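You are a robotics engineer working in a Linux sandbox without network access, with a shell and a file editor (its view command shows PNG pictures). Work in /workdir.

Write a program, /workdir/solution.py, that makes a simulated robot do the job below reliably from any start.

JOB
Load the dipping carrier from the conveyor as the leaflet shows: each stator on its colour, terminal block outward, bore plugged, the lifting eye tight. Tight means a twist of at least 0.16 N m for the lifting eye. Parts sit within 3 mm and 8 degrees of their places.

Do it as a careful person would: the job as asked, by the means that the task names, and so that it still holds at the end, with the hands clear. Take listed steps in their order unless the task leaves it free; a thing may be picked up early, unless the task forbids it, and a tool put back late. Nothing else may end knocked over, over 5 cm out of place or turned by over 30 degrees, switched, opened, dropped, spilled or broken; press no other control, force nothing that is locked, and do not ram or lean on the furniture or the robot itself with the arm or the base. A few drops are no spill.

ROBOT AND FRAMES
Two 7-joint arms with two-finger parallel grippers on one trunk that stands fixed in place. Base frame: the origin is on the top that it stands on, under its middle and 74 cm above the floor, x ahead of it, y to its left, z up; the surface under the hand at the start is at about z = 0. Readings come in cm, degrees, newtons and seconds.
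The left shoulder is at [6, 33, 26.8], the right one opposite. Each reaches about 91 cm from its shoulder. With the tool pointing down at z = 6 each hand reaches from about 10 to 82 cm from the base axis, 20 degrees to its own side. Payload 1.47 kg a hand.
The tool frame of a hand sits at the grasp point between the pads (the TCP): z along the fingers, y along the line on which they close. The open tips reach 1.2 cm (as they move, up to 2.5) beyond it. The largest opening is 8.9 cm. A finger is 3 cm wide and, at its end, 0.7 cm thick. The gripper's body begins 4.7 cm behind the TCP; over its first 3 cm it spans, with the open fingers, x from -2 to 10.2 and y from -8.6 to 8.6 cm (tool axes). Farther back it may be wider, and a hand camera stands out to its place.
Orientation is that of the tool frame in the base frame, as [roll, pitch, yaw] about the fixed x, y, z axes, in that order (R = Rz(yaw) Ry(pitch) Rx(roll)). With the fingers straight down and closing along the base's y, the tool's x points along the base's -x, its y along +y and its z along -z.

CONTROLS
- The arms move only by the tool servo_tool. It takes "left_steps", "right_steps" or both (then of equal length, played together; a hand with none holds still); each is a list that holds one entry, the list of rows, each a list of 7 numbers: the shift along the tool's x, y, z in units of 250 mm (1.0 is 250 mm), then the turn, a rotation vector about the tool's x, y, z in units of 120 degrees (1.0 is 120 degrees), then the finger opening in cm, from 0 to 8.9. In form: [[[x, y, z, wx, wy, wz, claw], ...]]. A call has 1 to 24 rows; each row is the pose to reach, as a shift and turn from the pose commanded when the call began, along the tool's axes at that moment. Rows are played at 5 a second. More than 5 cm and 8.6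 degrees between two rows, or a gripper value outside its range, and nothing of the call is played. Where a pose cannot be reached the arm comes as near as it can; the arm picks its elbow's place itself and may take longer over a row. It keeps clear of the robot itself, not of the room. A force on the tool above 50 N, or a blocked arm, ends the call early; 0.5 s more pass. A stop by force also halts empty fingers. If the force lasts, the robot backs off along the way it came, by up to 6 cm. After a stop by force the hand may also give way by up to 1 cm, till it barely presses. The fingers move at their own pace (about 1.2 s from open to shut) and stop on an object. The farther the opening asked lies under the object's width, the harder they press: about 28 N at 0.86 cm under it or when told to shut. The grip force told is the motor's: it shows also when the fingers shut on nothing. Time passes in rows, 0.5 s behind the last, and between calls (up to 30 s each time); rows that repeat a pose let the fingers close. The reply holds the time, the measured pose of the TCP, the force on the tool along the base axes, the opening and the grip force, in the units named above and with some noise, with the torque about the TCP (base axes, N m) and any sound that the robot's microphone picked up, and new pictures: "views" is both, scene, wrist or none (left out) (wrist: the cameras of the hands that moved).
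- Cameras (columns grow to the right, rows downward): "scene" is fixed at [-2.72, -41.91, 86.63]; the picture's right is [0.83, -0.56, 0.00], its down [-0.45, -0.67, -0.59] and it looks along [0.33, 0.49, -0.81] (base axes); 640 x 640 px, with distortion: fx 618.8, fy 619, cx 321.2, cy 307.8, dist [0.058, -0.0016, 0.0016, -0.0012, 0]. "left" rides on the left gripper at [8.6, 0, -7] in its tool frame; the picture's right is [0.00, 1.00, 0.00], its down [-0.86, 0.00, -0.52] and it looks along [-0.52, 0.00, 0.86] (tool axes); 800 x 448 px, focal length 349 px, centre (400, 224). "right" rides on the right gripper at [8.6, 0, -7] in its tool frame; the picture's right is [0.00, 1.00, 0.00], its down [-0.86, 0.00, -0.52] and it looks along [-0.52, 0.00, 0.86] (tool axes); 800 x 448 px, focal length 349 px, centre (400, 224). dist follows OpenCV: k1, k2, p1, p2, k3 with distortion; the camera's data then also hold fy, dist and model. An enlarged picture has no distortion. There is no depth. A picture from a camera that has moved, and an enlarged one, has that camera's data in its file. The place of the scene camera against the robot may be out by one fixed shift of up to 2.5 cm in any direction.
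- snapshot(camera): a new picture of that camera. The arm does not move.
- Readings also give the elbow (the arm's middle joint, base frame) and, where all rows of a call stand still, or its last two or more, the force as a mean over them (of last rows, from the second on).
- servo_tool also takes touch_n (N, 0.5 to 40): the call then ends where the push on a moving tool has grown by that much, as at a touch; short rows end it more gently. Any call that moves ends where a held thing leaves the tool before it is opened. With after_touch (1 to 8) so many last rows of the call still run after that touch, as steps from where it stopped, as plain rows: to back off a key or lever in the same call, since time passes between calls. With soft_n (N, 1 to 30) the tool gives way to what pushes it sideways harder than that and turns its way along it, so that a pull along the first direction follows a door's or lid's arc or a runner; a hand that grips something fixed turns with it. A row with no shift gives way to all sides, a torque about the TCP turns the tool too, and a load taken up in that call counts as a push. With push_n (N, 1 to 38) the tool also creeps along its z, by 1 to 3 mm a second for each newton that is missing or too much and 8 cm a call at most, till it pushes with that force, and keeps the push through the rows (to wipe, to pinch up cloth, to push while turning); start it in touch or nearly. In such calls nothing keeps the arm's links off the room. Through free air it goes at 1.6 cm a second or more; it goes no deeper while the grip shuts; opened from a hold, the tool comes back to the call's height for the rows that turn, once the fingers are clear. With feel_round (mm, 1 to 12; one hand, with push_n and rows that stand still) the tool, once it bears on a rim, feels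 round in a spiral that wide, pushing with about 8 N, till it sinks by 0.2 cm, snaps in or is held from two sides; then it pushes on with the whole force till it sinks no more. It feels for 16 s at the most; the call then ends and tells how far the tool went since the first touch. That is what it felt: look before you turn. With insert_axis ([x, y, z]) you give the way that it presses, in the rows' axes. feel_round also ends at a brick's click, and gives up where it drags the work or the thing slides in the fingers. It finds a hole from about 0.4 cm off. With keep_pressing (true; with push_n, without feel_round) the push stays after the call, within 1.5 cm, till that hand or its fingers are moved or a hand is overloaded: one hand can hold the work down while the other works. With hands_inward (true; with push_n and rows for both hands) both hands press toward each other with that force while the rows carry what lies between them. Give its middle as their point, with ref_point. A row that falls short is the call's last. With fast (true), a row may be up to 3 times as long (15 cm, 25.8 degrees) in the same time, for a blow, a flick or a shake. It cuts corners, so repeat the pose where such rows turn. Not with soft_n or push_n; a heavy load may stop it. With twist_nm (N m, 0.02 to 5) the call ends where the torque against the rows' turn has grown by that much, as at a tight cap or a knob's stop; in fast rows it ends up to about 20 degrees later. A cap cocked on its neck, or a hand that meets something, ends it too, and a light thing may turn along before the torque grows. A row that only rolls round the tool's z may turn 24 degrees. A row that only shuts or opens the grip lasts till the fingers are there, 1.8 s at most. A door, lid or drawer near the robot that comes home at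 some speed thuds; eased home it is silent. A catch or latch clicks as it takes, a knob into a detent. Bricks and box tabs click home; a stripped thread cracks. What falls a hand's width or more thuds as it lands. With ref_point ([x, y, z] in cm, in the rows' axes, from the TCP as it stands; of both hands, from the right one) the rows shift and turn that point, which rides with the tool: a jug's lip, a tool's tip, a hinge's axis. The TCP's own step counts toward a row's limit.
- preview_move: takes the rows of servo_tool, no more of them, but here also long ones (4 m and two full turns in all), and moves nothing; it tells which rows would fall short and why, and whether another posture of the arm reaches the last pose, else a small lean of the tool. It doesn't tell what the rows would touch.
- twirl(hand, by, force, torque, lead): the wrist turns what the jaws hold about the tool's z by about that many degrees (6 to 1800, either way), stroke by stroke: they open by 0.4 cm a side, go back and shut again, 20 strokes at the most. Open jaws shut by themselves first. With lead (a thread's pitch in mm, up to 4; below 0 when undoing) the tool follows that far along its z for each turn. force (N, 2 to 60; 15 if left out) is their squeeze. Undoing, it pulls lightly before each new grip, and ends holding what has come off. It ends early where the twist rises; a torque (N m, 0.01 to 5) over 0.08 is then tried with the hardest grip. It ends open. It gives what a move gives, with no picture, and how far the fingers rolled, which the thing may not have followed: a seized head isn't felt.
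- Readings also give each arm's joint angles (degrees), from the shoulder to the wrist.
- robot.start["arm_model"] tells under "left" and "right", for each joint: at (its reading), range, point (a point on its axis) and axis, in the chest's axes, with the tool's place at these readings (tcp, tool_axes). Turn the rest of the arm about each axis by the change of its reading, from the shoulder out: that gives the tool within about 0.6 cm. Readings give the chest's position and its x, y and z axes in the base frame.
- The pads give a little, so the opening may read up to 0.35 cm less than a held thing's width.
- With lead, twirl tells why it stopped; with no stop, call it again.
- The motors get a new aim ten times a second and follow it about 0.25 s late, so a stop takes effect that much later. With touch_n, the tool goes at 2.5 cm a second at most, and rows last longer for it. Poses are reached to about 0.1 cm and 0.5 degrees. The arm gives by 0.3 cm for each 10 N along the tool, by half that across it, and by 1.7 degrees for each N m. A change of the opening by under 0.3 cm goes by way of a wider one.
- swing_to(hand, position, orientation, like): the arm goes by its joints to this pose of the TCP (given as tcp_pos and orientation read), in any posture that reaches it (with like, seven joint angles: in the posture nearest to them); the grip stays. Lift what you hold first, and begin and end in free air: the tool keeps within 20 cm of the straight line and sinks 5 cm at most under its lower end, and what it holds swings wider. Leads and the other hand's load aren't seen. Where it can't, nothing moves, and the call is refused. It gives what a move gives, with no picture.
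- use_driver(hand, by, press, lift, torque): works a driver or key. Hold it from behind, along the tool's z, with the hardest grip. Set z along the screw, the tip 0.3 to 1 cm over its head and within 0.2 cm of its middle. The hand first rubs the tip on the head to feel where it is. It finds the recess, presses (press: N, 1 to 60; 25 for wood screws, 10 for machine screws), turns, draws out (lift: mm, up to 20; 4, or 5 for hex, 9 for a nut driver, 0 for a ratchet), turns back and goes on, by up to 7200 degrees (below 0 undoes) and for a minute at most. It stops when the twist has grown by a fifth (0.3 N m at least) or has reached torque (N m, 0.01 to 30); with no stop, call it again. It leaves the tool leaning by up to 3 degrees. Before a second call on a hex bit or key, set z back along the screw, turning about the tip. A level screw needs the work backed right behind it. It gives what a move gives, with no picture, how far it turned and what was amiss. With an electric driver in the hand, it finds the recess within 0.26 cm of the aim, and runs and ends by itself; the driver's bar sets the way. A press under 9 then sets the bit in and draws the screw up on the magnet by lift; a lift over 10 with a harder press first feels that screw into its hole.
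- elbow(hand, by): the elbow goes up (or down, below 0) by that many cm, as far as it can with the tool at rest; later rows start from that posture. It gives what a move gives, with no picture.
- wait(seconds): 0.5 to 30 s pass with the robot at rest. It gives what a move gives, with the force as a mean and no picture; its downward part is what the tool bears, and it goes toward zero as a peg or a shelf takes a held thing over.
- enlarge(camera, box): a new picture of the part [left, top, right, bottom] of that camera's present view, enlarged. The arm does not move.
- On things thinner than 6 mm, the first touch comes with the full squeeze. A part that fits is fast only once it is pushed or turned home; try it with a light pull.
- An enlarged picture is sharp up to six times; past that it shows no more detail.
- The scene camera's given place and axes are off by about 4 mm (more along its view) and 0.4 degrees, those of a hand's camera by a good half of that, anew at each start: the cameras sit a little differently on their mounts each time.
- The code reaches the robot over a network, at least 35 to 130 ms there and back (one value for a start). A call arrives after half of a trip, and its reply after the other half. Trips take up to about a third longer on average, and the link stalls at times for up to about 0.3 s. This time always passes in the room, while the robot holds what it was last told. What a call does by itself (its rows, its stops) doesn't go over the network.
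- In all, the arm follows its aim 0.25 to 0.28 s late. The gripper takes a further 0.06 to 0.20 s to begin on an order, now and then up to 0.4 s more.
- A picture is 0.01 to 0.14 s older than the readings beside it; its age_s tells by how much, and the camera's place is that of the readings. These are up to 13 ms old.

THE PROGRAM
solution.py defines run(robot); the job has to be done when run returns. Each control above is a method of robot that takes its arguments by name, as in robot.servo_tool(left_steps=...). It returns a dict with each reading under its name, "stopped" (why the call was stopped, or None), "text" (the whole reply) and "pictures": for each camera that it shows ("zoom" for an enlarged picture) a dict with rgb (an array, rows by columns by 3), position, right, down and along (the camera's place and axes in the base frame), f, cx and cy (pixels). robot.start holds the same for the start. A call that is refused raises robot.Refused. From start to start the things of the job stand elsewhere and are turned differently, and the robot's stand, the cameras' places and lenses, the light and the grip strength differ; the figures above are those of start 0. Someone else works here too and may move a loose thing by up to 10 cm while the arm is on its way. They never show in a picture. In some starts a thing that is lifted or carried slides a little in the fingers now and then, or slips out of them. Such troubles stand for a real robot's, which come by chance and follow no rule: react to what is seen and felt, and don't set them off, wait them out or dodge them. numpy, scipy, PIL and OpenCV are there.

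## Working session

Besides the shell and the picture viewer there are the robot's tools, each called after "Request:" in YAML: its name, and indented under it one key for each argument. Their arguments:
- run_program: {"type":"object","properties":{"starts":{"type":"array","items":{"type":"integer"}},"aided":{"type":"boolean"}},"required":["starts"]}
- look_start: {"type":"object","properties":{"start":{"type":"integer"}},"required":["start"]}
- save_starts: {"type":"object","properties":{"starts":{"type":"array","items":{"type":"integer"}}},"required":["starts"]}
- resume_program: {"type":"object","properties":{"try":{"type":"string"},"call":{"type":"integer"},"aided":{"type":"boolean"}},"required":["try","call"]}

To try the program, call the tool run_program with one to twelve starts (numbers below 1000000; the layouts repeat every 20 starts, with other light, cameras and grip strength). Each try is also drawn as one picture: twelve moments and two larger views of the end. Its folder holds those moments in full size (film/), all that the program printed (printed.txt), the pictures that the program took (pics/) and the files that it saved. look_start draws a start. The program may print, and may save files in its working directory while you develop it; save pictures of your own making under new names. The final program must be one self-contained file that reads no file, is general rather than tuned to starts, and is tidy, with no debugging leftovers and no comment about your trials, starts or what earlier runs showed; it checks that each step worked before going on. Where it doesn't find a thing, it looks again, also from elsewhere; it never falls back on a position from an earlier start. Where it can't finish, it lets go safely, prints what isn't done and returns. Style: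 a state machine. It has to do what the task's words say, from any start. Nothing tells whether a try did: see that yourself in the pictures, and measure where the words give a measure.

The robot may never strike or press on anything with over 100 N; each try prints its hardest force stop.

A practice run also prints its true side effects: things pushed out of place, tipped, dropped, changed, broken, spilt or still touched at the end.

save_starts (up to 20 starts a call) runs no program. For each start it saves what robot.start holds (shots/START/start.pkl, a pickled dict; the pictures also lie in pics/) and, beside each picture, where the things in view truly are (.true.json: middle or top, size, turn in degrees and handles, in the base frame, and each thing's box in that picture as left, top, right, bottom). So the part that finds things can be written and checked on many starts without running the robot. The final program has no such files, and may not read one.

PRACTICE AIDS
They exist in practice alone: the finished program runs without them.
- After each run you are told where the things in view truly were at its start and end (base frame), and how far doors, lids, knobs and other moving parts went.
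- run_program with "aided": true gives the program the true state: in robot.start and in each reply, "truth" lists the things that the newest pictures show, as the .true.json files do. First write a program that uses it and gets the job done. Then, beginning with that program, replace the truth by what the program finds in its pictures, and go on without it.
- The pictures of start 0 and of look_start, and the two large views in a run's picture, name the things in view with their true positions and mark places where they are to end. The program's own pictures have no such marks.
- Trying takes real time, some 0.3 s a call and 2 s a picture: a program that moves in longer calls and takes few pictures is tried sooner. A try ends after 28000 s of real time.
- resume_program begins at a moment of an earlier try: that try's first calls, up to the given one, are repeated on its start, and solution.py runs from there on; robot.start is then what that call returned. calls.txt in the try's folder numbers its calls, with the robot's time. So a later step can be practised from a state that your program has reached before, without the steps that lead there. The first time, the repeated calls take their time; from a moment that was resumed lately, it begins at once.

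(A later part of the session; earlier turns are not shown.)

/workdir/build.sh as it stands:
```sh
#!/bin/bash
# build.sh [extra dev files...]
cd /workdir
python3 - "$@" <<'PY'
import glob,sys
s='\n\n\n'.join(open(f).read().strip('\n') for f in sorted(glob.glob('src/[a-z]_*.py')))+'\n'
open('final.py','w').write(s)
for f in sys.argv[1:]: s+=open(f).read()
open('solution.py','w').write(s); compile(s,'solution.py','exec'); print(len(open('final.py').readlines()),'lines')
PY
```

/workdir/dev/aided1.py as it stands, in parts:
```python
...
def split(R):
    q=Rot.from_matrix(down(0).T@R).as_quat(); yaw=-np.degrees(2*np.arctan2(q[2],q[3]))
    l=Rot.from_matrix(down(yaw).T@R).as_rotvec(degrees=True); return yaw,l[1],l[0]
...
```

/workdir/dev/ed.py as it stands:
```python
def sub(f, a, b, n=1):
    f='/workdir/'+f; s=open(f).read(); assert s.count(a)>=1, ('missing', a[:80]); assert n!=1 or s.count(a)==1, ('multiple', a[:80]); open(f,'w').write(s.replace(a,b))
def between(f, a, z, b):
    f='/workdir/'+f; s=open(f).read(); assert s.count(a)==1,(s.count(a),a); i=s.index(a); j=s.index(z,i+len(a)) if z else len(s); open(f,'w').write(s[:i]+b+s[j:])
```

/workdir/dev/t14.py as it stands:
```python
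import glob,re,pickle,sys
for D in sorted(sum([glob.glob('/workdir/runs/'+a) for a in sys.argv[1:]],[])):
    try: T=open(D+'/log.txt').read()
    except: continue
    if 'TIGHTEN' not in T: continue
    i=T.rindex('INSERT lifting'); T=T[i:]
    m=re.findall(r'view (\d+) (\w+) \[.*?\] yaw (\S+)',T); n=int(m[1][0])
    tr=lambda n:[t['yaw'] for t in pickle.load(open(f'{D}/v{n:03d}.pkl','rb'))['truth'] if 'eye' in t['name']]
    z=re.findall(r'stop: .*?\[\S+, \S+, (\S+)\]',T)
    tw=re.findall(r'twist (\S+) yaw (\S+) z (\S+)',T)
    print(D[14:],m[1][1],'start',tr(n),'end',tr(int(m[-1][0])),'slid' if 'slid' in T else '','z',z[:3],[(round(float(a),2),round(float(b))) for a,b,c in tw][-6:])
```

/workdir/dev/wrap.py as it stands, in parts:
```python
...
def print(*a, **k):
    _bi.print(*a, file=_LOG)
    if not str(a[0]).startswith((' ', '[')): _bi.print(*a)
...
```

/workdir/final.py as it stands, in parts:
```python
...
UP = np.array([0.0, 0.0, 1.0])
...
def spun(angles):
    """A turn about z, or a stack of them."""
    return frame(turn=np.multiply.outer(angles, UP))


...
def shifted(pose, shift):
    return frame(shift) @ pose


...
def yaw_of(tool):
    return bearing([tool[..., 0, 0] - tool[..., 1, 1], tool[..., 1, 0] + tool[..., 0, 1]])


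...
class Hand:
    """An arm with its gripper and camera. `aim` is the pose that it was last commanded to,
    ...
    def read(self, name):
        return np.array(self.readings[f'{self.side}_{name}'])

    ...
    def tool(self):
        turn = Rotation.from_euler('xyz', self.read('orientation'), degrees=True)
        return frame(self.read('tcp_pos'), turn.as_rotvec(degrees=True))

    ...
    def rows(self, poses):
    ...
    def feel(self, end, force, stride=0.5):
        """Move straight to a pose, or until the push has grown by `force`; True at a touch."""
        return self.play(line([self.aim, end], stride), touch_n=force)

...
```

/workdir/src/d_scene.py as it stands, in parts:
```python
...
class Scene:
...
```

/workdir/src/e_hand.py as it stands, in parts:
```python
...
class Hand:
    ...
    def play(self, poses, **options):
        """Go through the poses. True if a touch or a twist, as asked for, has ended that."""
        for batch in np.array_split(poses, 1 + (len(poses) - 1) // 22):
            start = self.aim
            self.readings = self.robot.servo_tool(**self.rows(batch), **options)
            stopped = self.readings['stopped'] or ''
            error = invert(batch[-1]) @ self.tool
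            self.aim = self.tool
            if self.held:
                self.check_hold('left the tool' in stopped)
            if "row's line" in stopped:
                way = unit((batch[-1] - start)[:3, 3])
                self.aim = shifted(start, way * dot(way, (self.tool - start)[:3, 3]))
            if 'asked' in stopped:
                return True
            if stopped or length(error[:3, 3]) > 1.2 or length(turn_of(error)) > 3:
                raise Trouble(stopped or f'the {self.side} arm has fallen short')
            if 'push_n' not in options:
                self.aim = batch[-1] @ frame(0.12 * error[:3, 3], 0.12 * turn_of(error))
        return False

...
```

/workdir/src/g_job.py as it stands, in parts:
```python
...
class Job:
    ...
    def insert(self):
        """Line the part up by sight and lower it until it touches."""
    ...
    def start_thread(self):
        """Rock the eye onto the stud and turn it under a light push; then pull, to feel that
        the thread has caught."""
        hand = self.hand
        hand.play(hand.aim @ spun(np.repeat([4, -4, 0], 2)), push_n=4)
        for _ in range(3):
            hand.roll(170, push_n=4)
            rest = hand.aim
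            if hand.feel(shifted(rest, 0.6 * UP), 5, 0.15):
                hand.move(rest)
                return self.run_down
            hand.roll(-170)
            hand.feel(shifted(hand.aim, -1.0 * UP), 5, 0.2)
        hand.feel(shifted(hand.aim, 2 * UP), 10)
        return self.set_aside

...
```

Request:
run_program:
  starts: [10,11,12,13,14,15,16,17,18,19]
  aided: true

```text
start 10: the program ran to its end; ended at 629 s after 342 calls; force stops 0; side effects: none; picture: runs/024_start10/film.png
truly, at the start (base frame, cm): blue-banded stator middle [35.0, 21.5, 9.4], turned 90.0 degrees; red-banded stator middle [35.0, 30.3, 9.4], turned -90.0 degrees; green-banded stator middle [35.0, 39.2, 9.4], turned 0.0 degrees; yellow-banded stator middle [35.0, 48.1, 9.4], turned 180.0 degrees; masking plug middle [18.2, -28.8, 3.6], turned -105.0 degrees; masking plug middle [13.4, -15.5, 3.6], turned -45.0 degrees; masking plug middle [36.8, -34.7, 3.6], turned -16.0 degrees; masking plug middle [32.9, -18.9, 3.6], turned -103.0 degrees; lifting eye middle [46.2, -23.9, 2.8], turned -120.0 degrees; small pallet middle [35.0, 21.5, 6.8], turned -90.0 degrees; leaflet middle [56.5, 11.5, 13.3], turned -92.0 degrees; dipping carrier middle [33.0, 0.0, 5.0], turned -90.0 degrees; small pallet middle [35.0, 30.3, 6.8], turned -90.0 degrees; small pallet middle [35.0, 39.2, 6.8], turned -90.0 degrees
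truly, at the end (base frame, cm): blue-banded stator middle [37.9, -4.7, 3.8], turned -46.0 degrees; red-banded stator middle [28.1, 4.9, 3.8], turned 135.0 degrees; green-banded stator middle [37.9, 4.9, 3.8], turned 45.0 degrees; yellow-banded stator middle [28.3, -4.7, 3.8], turned -136.0 degrees; masking plug middle [28.1, 4.8, 4.3], turned 17.0 degrees; masking plug middle [37.9, -4.7, 4.3], turned -151.0 degrees; masking plug middle [28.3, -4.7, 4.3], turned 27.0 degrees; masking plug middle [37.9, 4.9, 4.3], turned -87.0 degrees; lifting eye middle [33.0, 0.0, 11.6], turned -158.0 degrees; small pallet middle [35.0, 48.0, 6.8], turned -90.0 degrees; small pallet middle [35.0, 39.1, 6.8], turned -90.0 degrees; small pallet middle [35.0, 30.3, 6.8], turned -90.0 degrees; small pallet middle [35.0, 21.5, 6.8], turned -90.0 degrees
The red stator has slid in the fingers.
The green stator has slid in the fingers.
carry: the yellow stator has left the fingers
The carrier is loaded.

start 11: the program ran to its end; ended at 617 s after 340 calls; force stops 0; side effects: none; picture: runs/024_start11/film.png
truly, at the start (base frame, cm): blue-banded stator middle [25.0, 26.5, 9.4], turned 90.0 degrees; red-banded stator middle [25.0, 35.3, 9.4], turned -90.0 degrees; green-banded stator middle [25.0, 44.2, 9.4], turned 0.0 degrees; yellow-banded stator middle [25.0, 53.1, 9.4], turned 180.0 degrees; masking plug middle [23.6, -20.6, 3.6], turned -90.0 degrees; masking plug middle [22.6, -13.5, 3.6], turned 18.0 degrees; masking plug middle [31.4, -33.5, 3.6], turned 116.0 degrees; masking plug middle [7.9, -24.5, 3.6], turned -62.0 degrees; lifting eye middle [16.9, -14.7, 2.8], turned -61.0 degrees; leaflet middle [54.4, 18.4, 13.3], turned -94.0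 degrees; small pallet middle [25.0, 26.5, 6.8], turned -90.0 degrees; small pallet middle [25.0, 35.3, 6.8], turned -90.0 degrees; small pallet middle [25.0, 44.2, 6.8], turned -90.0 degrees; small pallet middle [25.0, 53.1, 6.8], turned -90.0 degrees; dipping carrier middle [23.0, 5.0, 5.0], turned -90.0 degrees
truly, at the end (base frame, cm): blue-banded stator middle [27.9, 0.2, 3.8], turned -45.0 degrees; red-banded stator middle [18.2, 9.7, 3.8], turned 135.0 degrees; green-banded stator middle [27.9, 9.8, 3.8], turned 46.0 degrees; yellow-banded stator middle [18.2, 0.2, 3.8], turned -135.0 degrees; masking plug middle [18.2, 9.7, 4.3], turned 26.0 degrees; masking plug middle [27.9, 9.8, 4.3], turned 15.0 degrees; masking plug middle [18.2, 0.2, 4.3], turned 166.0 degrees; masking plug middle [27.9, 0.2, 4.3], turned -10.0 degrees; lifting eye middle [23.0, 5.0, 11.6], turned -89.0 degrees; small pallet middle [24.9, 53.0, 6.8], turned -90.0 degrees; small pallet middle [25.0, 44.2, 6.8], turned -90.0 degrees; small pallet middle [25.0, 35.3, 6.8], turned -90.0 degrees; small pallet middle [25.0, 26.5, 6.8], turned -90.0 degrees
The blue stator has slid in the fingers.
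carry: the plug has left the fingers
The carrier is loaded.

start 12: the program ran to its end; ended at 602 s after 330 calls; force stops 0; side effects: none; picture: runs/024_start12/film.png
truly, at the start (base frame, cm): blue-banded stator middle [35.0, 21.5, 9.4], turned 90.0 degrees; red-banded stator middle [35.0, 30.4, 9.4], turned -90.0 degrees; green-banded stator middle [35.0, 39.2, 9.4], turned 0.0 degrees; yellow-banded stator middle [35.0, 48.1, 9.4], turned -180.0 degrees; masking plug middle [16.0, -8.0, 3.6], turned 24.0 degrees; masking plug middle [26.9, -18.9, 3.6], turned -99.0 degrees; masking plug middle [31.2, -34.2, 3.6], turned -46.0 degrees; masking plug middle [37.5, -28.6, 3.6], turned -86.0 degrees; lifting eye middle [18.2, -31.7, 2.8], turned 83.0 degrees; small pallet middle [35.0, 21.5, 6.8], turned -90.0 degrees; small pallet middle [35.0, 30.4, 6.8], turned -90.0 degrees; leaflet middle [58.6, 5.7, 13.3], turned -82.0 degrees; dipping carrier middle [33.0, 0.0, 5.0], turned -90.0 degrees; small pallet middle [35.0, 39.2, 6.8], turned -90.0 degrees; small pallet middle [35.0, 48.1, 6.8], turned -90.0 degrees
truly, at the end (base frame, cm): blue-banded stator middle [37.8, -4.9, 3.8], turned -45.0 degrees; red-banded stator middle [28.1, 4.8, 3.8], turned 135.0 degrees; green-banded stator middle [37.8, 4.9, 3.8], turned 46.0 degrees; yellow-banded stator middle [28.3, -4.9, 3.8], turned -135.0 degrees; masking plug middle [37.7, 4.8, 4.3], turned 7.0 degrees; masking plug middle [28.1, 4.8, 4.3], turned 6.0 degrees; masking plug middle [37.8, -4.8, 4.3], turned -90.0 degrees; masking plug middle [28.3, -4.9, 4.3], turned -51.0 degrees; lifting eye middle [33.0, 0.0, 11.6], turned 91.0 degrees; small pallet middle [34.9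, 48.0, 6.8], turned -90.0 degrees; small pallet middle [34.9, 39.2, 6.8], turned -90.0 degrees; small pallet middle [34.9, 30.4, 6.8], turned -90.0 degrees; small pallet middle [35.0, 21.5, 6.8], turned -90.0 degrees
The carrier is loaded.

start 13: the program ran to its end; ended at 869 s after 461 calls; force stops 0; side effects: none; picture: runs/024_start13/film.png
truly, at the start (base frame, cm): blue-banded stator middle [25.0, 26.5, 9.4], turned 90.0 degrees; red-banded stator middle [25.0, 35.4, 9.4], turned -90.0 degrees; green-banded stator middle [25.0, 44.2, 9.4], turned 0.0 degrees; yellow-banded stator middle [25.0, 53.1, 9.4], turned -180.0 degrees; masking plug middle [28.0, -27.1, 3.6], turned -123.0 degrees; masking plug middle [23.1, -17.1, 3.6], turned -158.0 degrees; masking plug middle [25.0, -37.7, 3.6], turned -177.0 degrees; lifting eye middle [40.4, -22.1, 2.8], turned 34.0 degrees; leaflet middle [50.6, 15.3, 13.3], turned -97.0 degrees; small pallet middle [25.0, 26.5, 6.8], turned -90.0 degrees; small pallet middle [25.0, 35.4, 6.8], turned -90.0 degrees; dipping carrier middle [23.0, 5.0, 5.0], turned -90.0 degrees; small pallet middle [25.0, 44.2, 6.8], turned -90.0 degrees; small pallet middle [25.0, 53.1, 6.8], turned -90.0 degrees
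truly, at the end (base frame, cm): blue-banded stator middle [27.8, 0.1, 3.8], turned -45.0 degrees; red-banded stator middle [18.2, 9.7, 3.8], turned 134.0 degrees; green-banded stator middle [27.7, 9.8, 3.8], turned 45.0 degrees; yellow-banded stator middle [18.2, 0.3, 3.8], turned -136.0 degrees; masking plug middle [18.2, 0.2, 4.3], turned -97.0 degrees; masking plug middle [27.7, 9.8, 4.3], turned -161.0 degrees; masking plug middle [27.8, 0.1, 4.3], turned -31.0 degrees; masking plug middle [18.2, 9.7, 4.3], turned -103.0 degrees; lifting eye middle [23.0, 5.0, 11.6], turned 94.0 degrees; small pallet middle [24.9, 53.0, 6.8], turned -90.0 degrees; small pallet middle [25.0, 44.2, 6.8], turned -90.0 degrees; small pallet middle [24.9, 35.4, 6.8], turned -90.0 degrees; small pallet middle [25.0, 26.5, 6.8], turned -90.0 degrees
carry: the blue stator has left the fingers
carry: the plug has left the fingers
carry: the plug has left the fingers
carry: the lifting eye has left the fingers
The carrier is loaded.

start 14: the program ran to its end; ended at 568 s after 303 calls; force stops 0; side effects: none; picture: runs/024_start14/film.png
truly, at the start (base frame, cm): blue-banded stator middle [35.0, 11.5, 9.4], turned 90.0 degrees; red-banded stator middle [35.0, 20.4, 9.4], turned -90.0 degrees; green-banded stator middle [35.0, 29.2, 9.4], turned 0.0 degrees; yellow-banded stator middle [35.0, 38.1, 9.4], turned -180.0 degrees; masking plug middle [49.9, -31.6, 3.6], turned -172.0 degrees; masking plug middle [16.5, -37.2, 3.6], turned 166.0 degrees; masking plug middle [33.5, -26.0, 3.6], turned -140.0 degrees; masking plug middle [20.0, -26.1, 3.6], turned -64.0 degrees; lifting eye middle [26.5, -32.5, 2.8], turned -16.0 degrees; small pallet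 middle [35.0, 11.5, 6.8], turned -90.0 degrees; leaflet middle [64.9, -2.6, 13.3], turned -93.0 degrees; small pallet middle [35.0, 20.4, 6.8], turned -90.0 degrees; dipping carrier middle [33.0, -10.0, 5.0], turned -90.0 degrees; small pallet middle [35.0, 29.2, 6.8], turned -90.0 degrees; small pallet middle [35.0, 38.1, 6.8], turned -90.0 degrees
truly, at the end (base frame, cm): blue-banded stator middle [37.9, -14.8, 3.8], turned -45.0 degrees; red-banded stator middle [28.2, -5.2, 3.8], turned 134.0 degrees; green-banded stator middle [37.9, -5.3, 3.8], turned 45.0 degrees; yellow-banded stator middle [28.3, -14.8, 3.8], turned -136.0 degrees; masking plug middle [28.3, -14.9, 4.3], turned -127.0 degrees; masking plug middle [37.9, -14.8, 4.3], turned 135.0 degrees; masking plug middle [28.2, -5.2, 4.3], turned -23.0 degrees; masking plug middle [37.9, -5.3, 4.3], turned -43.0 degrees; lifting eye middle [33.0, -10.0, 11.6], turned 93.0 degrees; small pallet middle [35.0, 38.0, 6.8], turned -90.0 degrees; small pallet middle [35.0, 29.2, 6.8], turned -90.0 degrees; small pallet middle [35.0, 20.4, 6.8], turned -90.0 degrees
The carrier is loaded.

start 15: the program ran to its end; ended at 601 s after 326 calls; force stops 0; side effects: none; picture: runs/024_start15/film.png
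truly, at the start (base frame, cm): blue-banded stator middle [35.0, 21.5, 9.4], turned 90.0 degrees; red-banded stator middle [35.0, 30.4, 9.4], turned -90.0 degrees; green-banded stator middle [35.0, 39.2, 9.4], turned 0.0 degrees; yellow-banded stator middle [35.0, 48.1, 9.4], turned -180.0 degrees; masking plug middle [39.4, -16.5, 3.6], turned 143.0 degrees; masking plug middle [29.6, -21.3, 3.6], turned 151.0 degrees; masking plug middle [27.9, -34.8, 3.6], turned -113.0 degrees; masking plug middle [13.6, -15.0, 3.6], turned 108.0 degrees; lifting eye middle [22.0, -33.2, 2.8], turned -111.0 degrees; small pallet middle [35.0, 21.5, 6.8], turned -90.0 degrees; small pallet middle [35.0, 30.4, 6.8], turned -90.0 degrees; dipping carrier middle [33.0, 0.0, 5.0], turned -90.0 degrees; small pallet middle [35.0, 39.2, 6.8], turned -90.0 degrees; leaflet middle [61.5, 1.1, 13.3], turned -103.0 degrees; small pallet middle [35.0, 48.1, 6.8], turned -90.0 degrees
truly, at the end (base frame, cm): blue-banded stator middle [37.9, -4.9, 3.8], turned -45.0 degrees; red-banded stator middle [28.3, 4.8, 3.8], turned 135.0 degrees; green-banded stator middle [37.9, 4.9, 3.8], turned 45.0 degrees; yellow-banded stator middle [28.2, -4.8, 3.8], turned -138.0 degrees; masking plug middle [28.2, 4.8, 4.3], turned -110.0 degrees; masking plug middle [37.8, 4.9, 4.3], turned 169.0 degrees; masking plug middle [28.2, -4.9, 4.3], turned -57.0 degrees; masking plug middle [37.9, -4.8, 4.3], turned -12.0 degrees; lifting eye middle [33.0, 0.0, 11.6], turned -86.0 degrees; small pallet middle [34.9, 48.0, 6.8], turned -90.0 degrees; small pallet middle [34.9, 39.2, 6.8], turned -90.0 degrees; small pallet middle [35.0, 30.4, 6.8], turned -90.0 degrees; small pallet middle [35.0, 21.5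, 6.8], turned -90.0 degrees
The yellow stator has slid in the fingers.
The carrier is loaded.

start 16: the program ran to its end; ended at 608 s after 337 calls; force stops 0; side effects: none; picture: runs/024_start16/film.png
truly, at the start (base frame, cm): blue-banded stator middle [25.0, 21.5, 9.4], turned 90.0 degrees; red-banded stator middle [25.0, 30.4, 9.4], turned -90.0 degrees; green-banded stator middle [25.0, 39.2, 9.4], turned 0.0 degrees; yellow-banded stator middle [25.0, 48.1, 9.4], turned -180.0 degrees; masking plug middle [29.4, -21.8, 3.6], turned 14.0 degrees; masking plug middle [25.5, -15.2, 3.6], turned -140.0 degrees; masking plug middle [43.2, -15.5, 3.6], turned 138.0 degrees; masking plug middle [3.4, -20.3, 3.6], turned 115.0 degrees; lifting eye middle [16.8, -21.5, 2.8], turned -164.0 degrees; leaflet middle [50.6, 10.7, 13.3], turned -95.0 degrees; small pallet middle [25.0, 21.5, 6.8], turned -90.0 degrees; small pallet middle [25.0, 30.4, 6.8], turned -90.0 degrees; small pallet middle [25.0, 39.2, 6.8], turned -90.0 degrees; dipping carrier middle [23.0, 0.0, 5.0], turned -90.0 degrees; small pallet middle [25.0, 48.1, 6.8], turned -90.0 degrees
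truly, at the end (base frame, cm): blue-banded stator middle [27.8, -4.8, 3.8], turned -44.0 degrees; red-banded stator middle [18.3, 4.8, 3.8], turned 135.0 degrees; green-banded stator middle [27.8, 4.8, 3.8], turned 44.0 degrees; yellow-banded stator middle [18.3, -4.8, 3.8], turned -135.0 degrees; masking plug middle [27.8, 4.8, 4.3], turned 37.0 degrees; masking plug middle [18.2, 4.9, 4.3], turned -43.0 degrees; masking plug middle [18.2, -4.8, 4.3], turned 98.0 degrees; masking plug middle [27.8, -4.9, 4.3], turned -174.0 degrees; lifting eye middle [23.0, 0.0, 11.6], turned -90.0 degrees; small pallet middle [24.9, 48.0, 6.8], turned -90.0 degrees; small pallet middle [24.9, 39.2, 6.8], turned -90.0 degrees; small pallet middle [25.0, 30.4, 6.8], turned -90.0 degrees; small pallet middle [25.0, 21.5, 6.8], turned -90.0 degrees
The carrier is loaded.

start 17: the program ran to its end; ended at 693 s after 387 calls; force stops 0; side effects: none; picture: runs/024_start17/film.png
truly, at the start (base frame, cm): blue-banded stator middle [35.0, 31.5, 9.4], turned 90.0 degrees; red-banded stator middle [35.0, 40.4, 9.4], turned -90.0 degrees; green-banded stator middle [35.0, 49.2, 9.4], turned 0.0 degrees; yellow-banded stator middle [35.0, 58.1, 9.4], turned -180.0 degrees; masking plug middle [31.4, -15.5, 3.6], turned 9.0 degrees; masking plug middle [56.2, -18.7, 3.6], turned 57.0 degrees; masking plug middle [13.3, -16.6, 3.6], turned -82.0 degrees; masking plug middle [19.1, -22.9, 3.6], turned -20.0 degrees; lifting eye middle [38.6, -7.2, 2.8], turned -59.0 degrees; small pallet middle [35.0, 40.4, 6.8], turned -90.0 degrees; small pallet middle [35.0, 31.5, 6.8], turned -90.0 degrees; small pallet middle [35.0, 49.2, 6.8], turned -90.0 degrees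; dipping carrier middle [33.0, 10.0, 5.0], turned -90.0 degrees; small pallet middle [35.0, 58.1, 6.8], turned -90.0 degrees; leaflet middle [58.3, 16.2, 13.3], turned -93.0 degrees
truly, at the end (base frame, cm): blue-banded stator middle [37.8, 5.0, 3.8], turned -45.0 degrees; red-banded stator middle [28.2, 14.7, 3.8], turned 135.0 degrees; green-banded stator middle [37.9, 14.7, 3.8], turned 45.0 degrees; yellow-banded stator middle [28.3, 5.2, 3.8], turned -134.0 degrees; masking plug middle [37.8, 14.7, 4.3], turned 15.0 degrees; masking plug middle [28.3, 5.2, 4.3], turned 82.0 degrees; masking plug middle [37.7, 5.0, 4.3], turned 39.0 degrees; lifting eye middle [33.0, 9.9, 11.6], turned -90.0 degrees; small pallet middle [35.0, 58.1, 6.8], turned -90.0 degrees; small pallet middle [35.0, 49.2, 6.8], turned -90.0 degrees; small pallet middle [35.0, 40.3, 6.8], turned -90.0 degrees; small pallet middle [35.0, 31.5, 6.8], turned -90.0 degrees
The red stator has slid in the fingers.
The yellow stator has slid in the fingers.
carry: the plug has left the fingers
set_aside: the plug has left the fingers
The lifting eye has slid in the fingers.
The carrier is loaded.

start 18: the program ran to its end; ended at 596 s after 319 calls; force stops 0; side effects: none; picture: runs/024_start18/film.png
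truly, at the start (base frame, cm): blue-banded stator middle [35.0, 21.5, 9.4], turned 90.0 degrees; red-banded stator middle [35.0, 30.4, 9.4], turned -90.0 degrees; green-banded stator middle [35.0, 39.2, 9.4], turned 0.0 degrees; yellow-banded stator middle [35.0, 48.1, 9.4], turned -180.0 degrees; masking plug middle [20.5, -32.5, 3.6], turned -123.0 degrees; masking plug middle [41.4, -30.5, 3.6], turned 153.0 degrees; masking plug middle [52.9, -22.3, 3.6], turned -39.0 degrees; masking plug middle [24.7, -26.6, 3.6], turned 156.0 degrees; lifting eye middle [39.0, -22.4, 2.8], turned 1.0 degrees; small pallet middle [35.0, 21.5, 6.8], turned -90.0 degrees; leaflet middle [56.8, 12.3, 13.3], turned -93.0 degrees; small pallet middle [35.0, 30.4, 6.8], turned -90.0 degrees; dipping carrier middle [33.0, 0.0, 5.0], turned -90.0 degrees; small pallet middle [35.0, 39.2, 6.8], turned -90.0 degrees; small pallet middle [35.0, 48.1, 6.8], turned -90.0 degrees
truly, at the end (base frame, cm): blue-banded stator middle [37.8, -4.8, 3.8], turned -45.0 degrees; red-banded stator middle [28.2, 4.8, 3.8], turned 136.0 degrees; green-banded stator middle [37.8, 4.9, 3.8], turned 46.0 degrees; yellow-banded stator middle [28.2, -4.8, 3.8], turned -135.0 degrees; masking plug middle [37.7, -4.8, 4.3], turned -168.0 degrees; masking plug middle [28.3, -4.8, 4.3], turned -160.0 degrees; masking plug middle [28.3, 4.8, 4.3], turned 77.0 degrees; masking plug middle [37.7, 4.9, 4.3], turned -180.0 degrees; lifting eye middle [33.0, 0.0, 11.6], turned 90.0 degrees; small pallet middle [35.0, 48.0, 6.8], turned -90.0 degrees; small pallet middle [34.9, 39.2, 6.8], turned -90.0 degrees; small pallet middle [35.0, 30.4, 6.8], turned -90.0 degrees; small pallet middle [34.9, 21.6, 6.8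], turned -90.0 degrees
The carrier is loaded.

start 19: the program ran to its end; ended at 601 s after 312 calls; force stops 0; side effects: none; picture: runs/024_start19/film.png
truly, at the start (base frame, cm): blue-banded stator middle [35.0, 21.5, 9.4], turned 90.0 degrees; red-banded stator middle [35.0, 30.3, 9.4], turned -90.0 degrees; green-banded stator middle [35.0, 39.2, 9.4], turned 0.0 degrees; yellow-banded stator middle [35.0, 48.1, 9.4], turned 180.0 degrees; masking plug middle [19.7, 15.9, 3.6], turned 93.0 degrees; masking plug middle [11.3, -6.3, 3.6], turned -70.0 degrees; masking plug middle [12.2, -20.7, 3.6], turned 68.0 degrees; masking plug middle [30.7, -20.1, 3.6], turned -108.0 degrees; lifting eye middle [45.6, -16.5, 2.8], turned -62.0 degrees; small pallet middle [35.0, 30.3, 6.8], turned -90.0 degrees; small pallet middle [35.0, 39.2, 6.8], turned -90.0 degrees; small pallet middle [35.0, 21.5, 6.8], turned -90.0 degrees; small pallet middle [35.0, 48.1, 6.8], turned -90.0 degrees; leaflet middle [64.5, 10.9, 13.3], turned -85.0 degrees; dipping carrier middle [33.0, 0.0, 5.0], turned -90.0 degrees
truly, at the end (base frame, cm): blue-banded stator middle [37.9, -4.8, 3.8], turned -44.0 degrees; red-banded stator middle [28.2, 4.8, 3.8], turned 135.0 degrees; green-banded stator middle [37.8, 4.8, 3.8], turned 45.0 degrees; yellow-banded stator middle [28.2, -4.8, 3.8], turned -136.0 degrees; masking plug middle [37.9, -4.8, 4.3], turned 95.0 degrees; masking plug middle [28.2, 4.7, 4.3], turned -34.0 degrees; masking plug middle [28.1, -4.8, 4.3], turned 52.0 degrees; masking plug middle [37.8, 4.8, 4.3], turned -97.0 degrees; lifting eye middle [33.0, 0.0, 11.6], turned 91.0 degrees; small pallet middle [35.0, 48.0, 6.8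], turned -90.0 degrees; small pallet middle [35.0, 39.2, 6.8], turned -90.0 degrees; small pallet middle [35.0, 30.3, 6.8], turned -90.0 degrees; small pallet middle [34.9, 21.5, 6.8], turned -90.0 degrees
The carrier is loaded.
```

```bash
cd /workdir && python3 dev/t14.py '024*'; awk '/INSERT lifting/{f=1} f' runs/024_start10/log.txt | head -60; awk '/INSERT lifting/{f=1} f' runs/024_start12/log.txt | head -40
```

```text
024_start10 right start [-94.0] end [-158.0]  z ['14.04', '13.53', '13.03'] [(0.21, -152), (0.22, -155), (0.25, -158)]
024_start11 right start [-94.0] end [-89.0]  z ['13.61', '13.56', '13.1'] [(0.22, 96), (0.24, 93), (0.25, 90)]
024_start12 right start [86.0] end [91.0]  z ['13.56', '13.51', '12.99'] [(0.22, 97), (0.22, 94), (0.28, 91)]
024_start13 right start [86.0] end [94.0]  z ['13.8', '13.76', '13.29'] [(0.22, 97), (0.25, 94)]
024_start14 right start [86.0] end [93.0]  z ['13.65', '13.63', '13.26'] [(0.22, 96), (0.26, 93)]
024_start15 right start [-94.0] end [-86.0]  z ['13.71', '13.65', '13.18'] [(0.23, 96), (0.27, 94)]
024_start16 right start [-94.0] end [-90.0]  z ['13.69', '13.61', '13.19'] [(0.19, 99), (0.22, 96), (0.24, 93), (0.25, 90)]
024_start17 right start [-94.0] end [-90.0] slid z ['15.24', '15.16', '14.79'] [(0.23, 96), (0.23, 93), (0.28, 90)]
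024_start18 right start [86.0] end [90.0]  z ['13.69', '13.62', '13.26'] [(0.2, 99), (0.22, 96), (0.24, 93), (0.26, 90)]
024_start19 right start [86.0] end [91.0]  z ['13.59', '13.53', '13.15'] [(0.22, 97), (0.21, 94), (0.28, 91)]
[253 t456 cpu46] INSERT lifting eye None
    view 59 right [33.07 -0.07 17.63] yaw 86 lean 0 J [ 14  -6  36 131   4  54 -39]
    hold v59 lifting eye w0.87 used [0. 0. 0.] [-0. -0. -0.] TRUE shift [0.05 0.03 0.04] yaw -180 tilt 0 (exp 0)
    ok carrier (32.99,0.00,0.00) yaw -0.0 tilt 0.0 c0.71 e0.88 s0.5 | err [-0.01  0.   -0.05] yaw -90.0 tilt 0
    view 60 right [33.05  0.1  14.49] yaw 86 lean 0 J [ 14  -2  36 134   2  48 -37]
    hold v60 lifting eye w0.87 used [0. 0. 0.] [-0. -0. -0.] TRUE shift [ 0.08  0.05 -0.  ] yaw -180 tilt 0 (exp 0)
    ok carrier (32.98,-0.01,0.00) yaw -0.0 tilt 0.0 c0.74 e0.90 s0.5 | err [-0.03 -0.01 -0.05] yaw -90.0 tilt 0
      stop: stopped in row 3 (right hand): touch [33.07, 0.11, 14.04] [-0.2, -0.3, 0.5]
[258 t461 cpu47] START_THREAD lifting eye None
      stop: stopped in row 4 (right hand): touch [33.03, 0.01, 13.53] [-3.4, -4.2, -1.1]
[262 t471 cpu47] RUN_DOWN lifting eye None
      stop: stopped in row 10 (right hand): the torque grew by the amount asked [33.1, 0.09, 13.03] [-0.8, 0.2, 0.0]
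[308 t579 cpu47] TIGHTEN lifting eye None
      twist 0.210 yaw -151.9 z 13.01 [ 0.6 -1.8 -0.4]
      twist 0.220 yaw -154.7 z 13.01 [ 0.1  0.3 -0.2]
      twist 0.250 yaw -157.8 z 13.01 [ 0.3 -1.1 -0.6]
[331 t608 cpu47] INSPECT lifting eye None
    view 61 right [28.3   1.14 23.34] yaw 166 lean 8 J [  24  -17   34  131    2   60 -110]
    view 62 right [36.09  3.74 23.33] yaw 51 lean 8 J [ 17   9  36 106  -5  75   4]
    view 63 right [35.02 -4.32 23.39] yaw -64 lean 8 J [  6 -16  32 130  18  63  93]
    ok carrier (33.01,0.04,0.00) yaw -0.1 tilt 0.0 c0.78 e0.91 s1.7 | err [ 0.01  0.04 -0.05] yaw -90.0 tilt 0
    ok blue stator (37.86,-4.71,0.70) yaw -45.1 tilt 0.0 c0.67 e0.65 s2.2 | err [-0.05 -0.01 -0.02] yaw -46.0 tilt 0
    ok red stator (28.13,4.87,0.70) yaw 134.6 tilt 0.0 c0.75 e0.63 s2.1 | err [ 0.03 -0.03 -0.02] yaw 135.0 tilt 0
    ok green stator (37.87,4.92,0.70) yaw 45.1 tilt 0.0 c0.65 e0.65 s2.5 | err [-0.04  0.02 -0.02] yaw 45.0 tilt 0
    ok yellow stator (28.27,-4.68,0.70) yaw -135.7 tilt 0.0 c0.73 e0.67 s1.9 | err [-0.03  0.03 -0.02] yaw -136.0 tilt 0
    ok plug (37.92,4.94,0.70) yaw 44.2 tilt 0.0 c0.89 e0.80 s1.8 | err [ 0.02  0.04 -0.02] yaw -87.0 tilt 0
    ok plug (37.89,-4.75,0.70) yaw -45.5 tilt 0.0 c0.85 e0.78 s1.7 | err [-0.01 -0.05 -0.02] yaw -151.0 tilt 0
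    ok plug (28.09,4.86,0.70) yaw 134.7 tilt 0.0 c0.78 e0.79 s1.3 | err [-0.01  0.05 -0.02] yaw 17.0 tilt 0
    ok plug (28.33,-4.71,0.70) yaw -134.1 tilt 0.0 c0.75 e0.80 s1.2 | err [ 0.03 -0.   -0.02] yaw 27.0 tilt 0
    ok lifting eye (32.99,0.05,8.83) yaw -158.0 tilt 0.5 c0.70 e0.55 s3.0 | err [ 0.02  0.04 -0.04] yaw -158.0 tilt 0
[340 t621 cpu51] FINISH lifting eye None
The carrier is loaded.
[246 t442 cpu44] INSERT lifting eye None
    view 56 right [33.01 -0.08 17.7 ] yaw 86 lean 0 J [ 29  -5  22 131   2  54 -38]
    hold v56 lifting eye w0.86 used [0. 0. 0.] [ 0. -0.  0.] TRUE shift [ 0.03 -0.02 -0.01] yaw -0 tilt 0 (exp 0)
    ok carrier (32.98,0.03,0.00) yaw 0.1 tilt 0.0 c0.74 e0.86 s0.5 | err [-0.03  0.03 -0.05] yaw -90.0 tilt 0
    view 57 right [32.93 -0.13 14.61] yaw 86 lean 0 J [ 29  -2  22 134   1  48 -36]
    hold v57 lifting eye w0.86 used [0. 0. 0.] [ 0. -0.  0.] TRUE shift [ 0.08 -0.04 -0.  ] yaw -0 tilt 0 (exp 0)
    ok carrier (32.98,0.03,0.00) yaw 0.1 tilt 0.0 c0.77 e0.90 s0.5 | err [-0.02  0.03 -0.05] yaw -90.0 tilt 0
      stop: stopped in row 4 (right hand): touch [32.99, -0.1, 13.56] [-0.1, -0.2, -1.0]
[251 t448 cpu45] START_THREAD lifting eye None
      stop: stopped in row 2 (right hand): touch [33.0, 0.11, 13.51] [0.5, 3.4, -1.1]
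[255 t457 cpu45] RUN_DOWN lifting eye None
      stop: stopped in row 11 (right hand): the torque grew by the amount asked [33.02, 0.01, 12.99] [-0.9, 0.6, -0.1]
[296 t551 cpu45] TIGHTEN lifting eye None
      twist 0.220 yaw 97.0 z 13.07 [ 0.1 -0.1 -1.3]
      twist 0.220 yaw 94.0 z 13.06 [-0.3  0.   0.3]
      twist 0.280 yaw 91.1 z 13.06 [-0.5 -0.6 -0.1]
[319 t580 cpu45] INSPECT lifting eye None
    view 58 right [28.29  1.29 23.27] yaw 166 lean 8 J [  35  -15   24  131   -2   60 -106]
    view 59 right [36.05  3.71 23.22] yaw 51 lean 8 J [ 28   8  24 106  -3  75   2]
    view 60 right [34.97 -4.32 23.29] yaw -64 lean 8 J [ 20 -14  20 131  14  62  96]
    ok carrier (33.03,0.02,0.00) yaw -0.0 tilt 0.0 c0.78 e0.91 s1.7 | err [ 0.03  0.02 -0.05] yaw -90.0 tilt 0
    ok blue stator (37.83,-4.85,0.70) yaw -45.0 tilt 0.0 c0.66 e0.64 s2.2 | err [ 0.03  0.05 -0.02] yaw -45.0 tilt 0
    ok red stator (28.14,4.84,0.70) yaw 134.8 tilt 0.0 c0.75 e0.63 s2.1 | err [ 0.04  0.03 -0.02] yaw 135.0 tilt 0
    ok green stator (37.76,4.90,0.70) yaw 46.2 tilt 0.0 c0.64 e0.62 s2.5 | err [-0.04 -0.01 -0.02] yaw 46.0 tilt 0
    ok yellow stator (28.28,-4.88,0.70) yaw -134.8 tilt 0.0 c0.72 e0.63 s1.9 | err [-0.01  0.02 -0.02] yaw -135.0 tilt 0
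    ok plug (28.07,4.83,0.70) yaw 135.5 tilt 0.0 c0.84 e0.80 s1.6 | err [-0.03  0.02 -0.02] yaw 6.0 tilt 0
    ok plug (37.71,4.88,0.70) yaw 44.5 tilt 0.0 c0.88 e0.79 s1.8 | err [ 0.01  0.08 -0.02] yaw 7.0 tilt 0
    ok plug (28.33,-4.94,0.70) yaw -134.2 tilt 0.0 c0.78 e0.76 s1.2 | err [ 0.03 -0.04 -0.02] yaw -51.0 tilt 0
    ok plug (37.86,-4.81,0.70) yaw -45.6 tilt 0.0 c0.83 e0.72 s1.5 | err [ 0.06 -0.   -0.02] yaw -90.0 tilt 0
    ok lifting eye (33.01,-0.00,8.79) yaw 90.2 tilt 0.2 c0.74 e0.64 s3.0 | err [ 0.02 -0.02 -0.08] yaw 91.0 tilt 0
[328 t594 cpu48] FINISH lifting eye None
The carrier is loaded.
```

View /workdir/runs/024_start17/film.png

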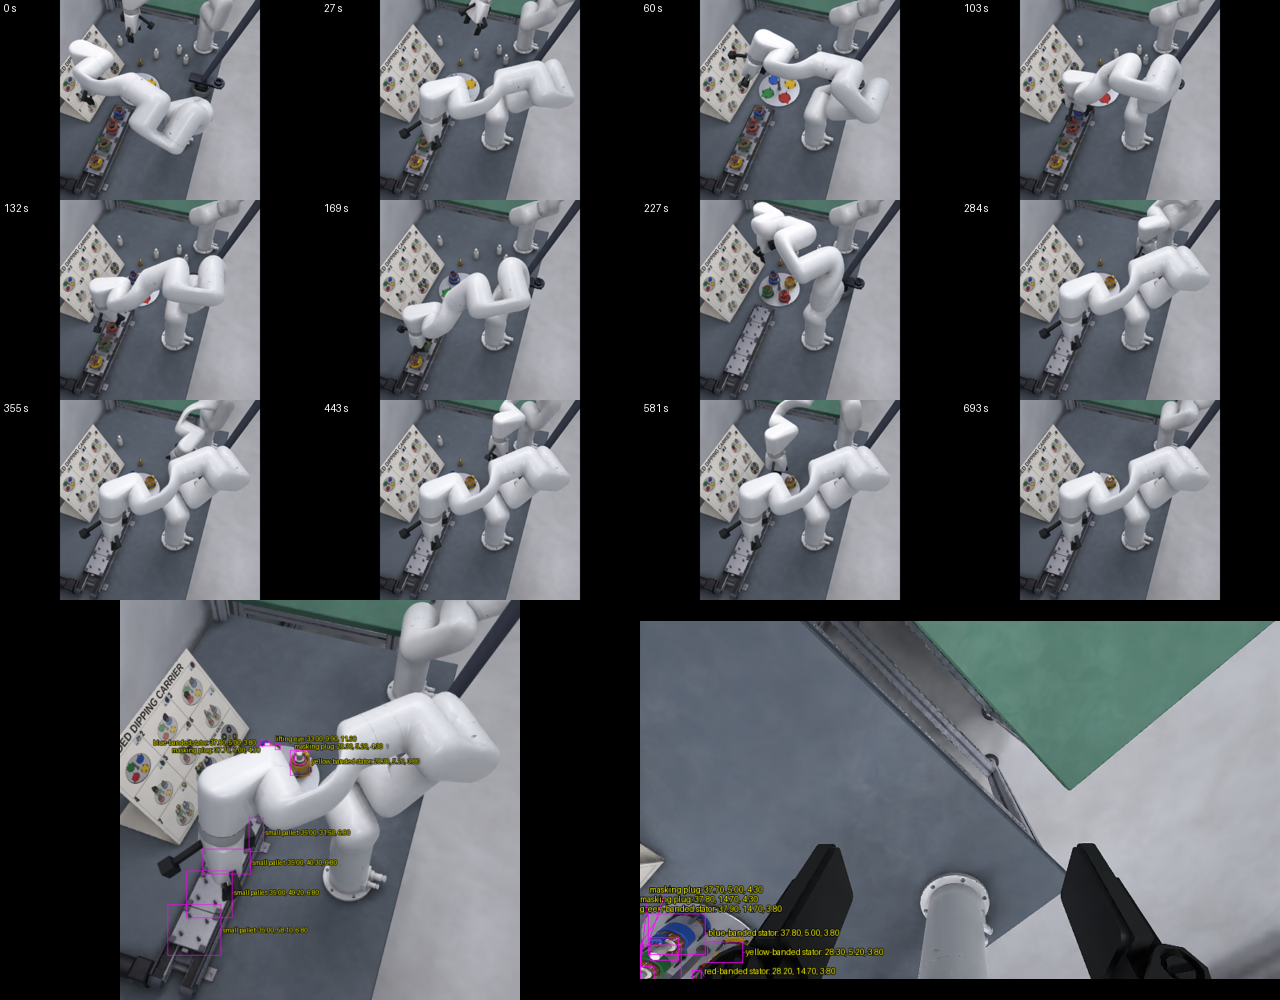

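```bash
cd /workdir && tail -14 runs/024_start17/log.txt; sed -n 255,265p runs/024_start10/calls.txt | cut -c1-220; cat > dev/x_feel.py <<'EOF'


def run(robot):
    h = Hand(robot, 'right', Scene()); h.opening = 0; a = h.aim
    print(h.tool[:3, 3], yaw_of(h.tool))
    r = robot.servo_tool(**h.rows([h.aim] * 3), push_n=6, feel_round=2)
    h.readings = r; h.aim = h.tool
    print(r['stopped'], [l for l in r['text'].split('\n') if not l.startswith(('left_', 'right_', 'chest'))])
    print(h.tool[:3, 3], round(yaw_of(h.tool), 1), h.read('force'))
    print('caught', h.feel(shifted(h.aim, 0.6 * UP), 5, 0.15), h.tool[:3, 3])
EOF
./build.sh dev/x_feel.py
```

```text
    view 72 right [35.46 14.06 23.23] yaw 58 lean 8 J [ 38  25  26  84 -10  81   7]
    view 73 right [35.5  6.  23.3] yaw -57 lean 8 J [ 35   2  15 115   8  61 103]
    ok carrier (32.99,9.94,0.00) yaw 0.2 tilt 0.0 c0.77 e0.90 s1.6 | err [-0.01  0.04 -0.05] yaw -90.0 tilt 0
    ok blue stator (37.80,5.06,0.70) yaw -45.0 tilt 0.0 c0.71 e0.64 s2.3 | err [-0.01  0.07 -0.02] yaw -45.0 tilt 0
    ok red stator (28.20,14.68,0.70) yaw 134.4 tilt 0.0 c0.74 e0.64 s2.0 | err [ 0.   -0.02 -0.02] yaw 135.0 tilt 0
    ok green stator (37.87,14.74,0.70) yaw 44.2 tilt 0.0 c0.73 e0.67 s2.5 | err [-0.03  0.04 -0.02] yaw 45.0 tilt 0
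    ok yellow stator (28.23,5.16,0.70) yaw -134.8 tilt 0.0 c0.82 e0.65 s2.0 | err [-0.07 -0.04 -0.02] yaw -134.0 tilt 0
    ok plug (37.88,14.67,0.70) yaw 45.2 tilt 0.0 c0.85 e0.75 s1.8 | err [ 0.07 -0.03 -0.02] yaw 15.0 tilt 0
    ok plug (37.70,5.04,0.70) yaw -44.8 tilt 0.0 c0.79 e0.69 s1.7 | err [-0.01  0.04 -0.02] yaw 39.0 tilt 0
    ok plug (28.18,14.65,0.70) yaw 135.5 tilt 0.0 c0.77 e0.62 s1.4 | err [-0.02 -0.05 -0.02] yaw -19.0 tilt 0
    ok plug (28.25,5.16,0.70) yaw -134.2 tilt 0.0 c0.78 e0.75 s1.4 | err [-0.04 -0.03 -0.02] yaw 82.0 tilt 0
    ok lifting eye (32.97,10.05,8.77) yaw 89.0 tilt 2.8 c0.74 e0.61 s3.0 | err [ 0.02  0.01 -0.11] yaw -90.0 tilt 0
[385 t686 cpu58] FINISH lifting eye None
The carrier is loaded.
255 458.2 s servo_tool
256 458.3 s snapshot
257 459.9 s servo_tool
258 461.1 s servo_tool
259 463.0 s servo_tool
260 468.0 s servo_tool
261 469.4 s servo_tool
262 470.6 s servo_tool
263 473.5 s servo_tool
264 475.9 s servo_tool
265 478.1 s servo_tool
1731 lines
```

Request:
resume_program:
  try: "024_start10"
  call: 258
  aided: true

```text
start 10: the program ran to its end; ended at 470 s after 2 calls; force stops 0; side effects: lifting eye is still touched; picture: runs/025_start10/film.png
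truly, at the start (base frame, cm): blue-banded stator middle [35.0, 21.5, 9.4], turned 90.0 degrees; red-banded stator middle [35.0, 30.3, 9.4], turned -90.0 degrees; green-banded stator middle [35.0, 39.2, 9.4], turned 0.0 degrees; yellow-banded stator middle [35.0, 48.1, 9.4], turned 180.0 degrees; masking plug middle [18.2, -28.8, 3.6], turned -105.0 degrees; masking plug middle [13.4, -15.5, 3.6], turned -45.0 degrees; masking plug middle [36.8, -34.7, 3.6], turned -16.0 degrees; masking plug middle [32.9, -18.9, 3.6], turned -103.0 degrees; lifting eye middle [46.2, -23.9, 2.8], turned -120.0 degrees; small pallet middle [35.0, 21.5, 6.8], turned -90.0 degrees; leaflet middle [56.5, 11.5, 13.3], turned -92.0 degrees; dipping carrier middle [33.0, 0.0, 5.0], turned -90.0 degrees; small pallet middle [35.0, 30.3, 6.8], turned -90.0 degrees; small pallet middle [35.0, 39.2, 6.8], turned -90.0 degrees
truly, at the end (base frame, cm): blue-banded stator middle [37.9, -4.7, 3.8], turned -46.0 degrees; red-banded stator middle [28.1, 4.8, 3.8], turned 135.0 degrees; green-banded stator middle [37.9, 4.9, 3.8], turned 45.0 degrees; yellow-banded stator middle [28.3, -4.7, 3.8], turned -136.0 degrees; masking plug middle [28.1, 4.8, 4.3], turned 17.0 degrees; masking plug middle [37.9, -4.8, 4.3], turned -151.0 degrees; masking plug middle [28.3, -4.7, 4.3], turned 27.0 degrees; masking plug middle [37.9, 4.9, 4.3], turned -87.0 degrees; lifting eye middle [33.0, 0.0, 12.1], turned -94.0 degrees; dipping carrier middle [33.0, 0.0, 5.0], turned -90.0 degrees; small pallet middle [35.0, 21.5, 6.8], turned -90.0 degrees; leaflet middle [56.5, 11.5, 13.3], turned -92.0 degrees; small pallet middle [35.0, 48.0, 6.8], turned -90.0 degrees; small pallet middle [35.0, 30.3, 6.8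], turned -90.0 degrees; small pallet middle [35.0, 39.1, 6.8], turned -90.0 degrees
[33.06  0.11 14.05] 85.90017453314674
stopped in row 3 (right hand): it sank and bears again, or is held from two sides; the commanded pose is now the measured one ['clock: 469.2', "right joints allow a turn about the tool's z of: [210.0, -140.0]", 'the right tool went since the first touch: [-0.08, -0.13, -0.49]', 'stopped in row 3 (right hand): it sank and bears again, or is held from two sides; the commanded pose is now the measured one']
[3.299e+01 1.000e-02 1.356e+01] 85.9 [1.8 0.1 0.4]
caught True [3.299e+01 1.000e-02 1.356e+01]
```

Request:
resume_program:
  try: "024_start12"
  call: 251
  aided: true

```text
start 12: the program ran to its end; ended at 458 s after 2 calls; force stops 0; side effects: lifting eye is still touched; picture: runs/026_start12/film.png
truly, at the start (base frame, cm): blue-banded stator middle [35.0, 21.5, 9.4], turned 90.0 degrees; red-banded stator middle [35.0, 30.4, 9.4], turned -90.0 degrees; green-banded stator middle [35.0, 39.2, 9.4], turned 0.0 degrees; yellow-banded stator middle [35.0, 48.1, 9.4], turned -180.0 degrees; masking plug middle [16.0, -8.0, 3.6], turned 24.0 degrees; masking plug middle [26.9, -18.9, 3.6], turned -99.0 degrees; masking plug middle [31.2, -34.2, 3.6], turned -46.0 degrees; masking plug middle [37.5, -28.6, 3.6], turned -86.0 degrees; lifting eye middle [18.2, -31.7, 2.8], turned 83.0 degrees; small pallet middle [35.0, 21.5, 6.8], turned -90.0 degrees; small pallet middle [35.0, 30.4, 6.8], turned -90.0 degrees; leaflet middle [58.6, 5.7, 13.3], turned -82.0 degrees; dipping carrier middle [33.0, 0.0, 5.0], turned -90.0 degrees; small pallet middle [35.0, 39.2, 6.8], turned -90.0 degrees; small pallet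 middle [35.0, 48.1, 6.8], turned -90.0 degrees
truly, at the end (base frame, cm): blue-banded stator middle [37.8, -4.8, 3.8], turned -45.0 degrees; red-banded stator middle [28.1, 4.8, 3.8], turned 135.0 degrees; green-banded stator middle [37.7, 4.9, 3.8], turned 46.0 degrees; yellow-banded stator middle [28.3, -4.9, 3.8], turned -135.0 degrees; masking plug middle [37.7, 4.9, 4.3], turned 7.0 degrees; masking plug middle [28.0, 4.8, 4.3], turned 7.0 degrees; masking plug middle [37.8, -4.8, 4.3], turned -90.0 degrees; masking plug middle [28.3, -4.9, 4.3], turned -51.0 degrees; lifting eye middle [33.0, 0.0, 12.1], turned 85.0 degrees; dipping carrier middle [33.0, 0.0, 5.0], turned -90.0 degrees; small pallet middle [35.0, 21.5, 6.8], turned -90.0 degrees; leaflet middle [58.6, 5.7, 13.3], turned -82.0 degrees; small pallet middle [34.9, 48.0, 6.8], turned -90.0 degrees; small pallet middle [34.9, 30.4, 6.8], turned -90.0 degrees; small pallet middle [34.9, 39.2, 6.8], turned -90.0 degrees
[33.01 -0.07 13.57] 86.3
stopped in row 3 (right hand): it sank and bears again, or is held from two sides; the commanded pose is now the measured one ['clock: 457.2', "right joints allow a turn about the tool's z of: [210.0, -140.0]", 'the right tool went since the first touch: [-0.02, -0.03, -0.01]', 'stopped in row 3 (right hand): it sank and bears again, or is held from two sides; the commanded pose is now the measured one']
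[32.99 -0.1  13.56] 85.4 [-0.7  1.4  0.5]
caught True [32.96 -0.15 13.53]
```

```bash
cd /workdir && python3 - <<'EOF'
import sys; sys.path.insert(0,'dev')
from ed import *
sub('src/g_job.py', """        \"\"\"Rock the eye onto the stud and turn it under a light push; then pull, to feel that
        the thread has caught.\"\"\"
        hand = self.hand
        hand.play(hand.aim @ spun(np.repeat([4, -4, 0], 2)), push_n=4)
""", """        \"\"\"Ease the eye onto the stud and turn it under a light push; then pull, to feel that
        the thread has caught.\"\"\"
        hand = self.hand
        hand.play([hand.aim] * 3, push_n=6, feel_round=3)
""")
sub('src/e_hand.py', """            if 'asked' in stopped:
""", """            if 'asked' in stopped or 'feel_round' in options:
""")
EOF
./build.sh dev/wrap.py
```

```text
1731 lines
```

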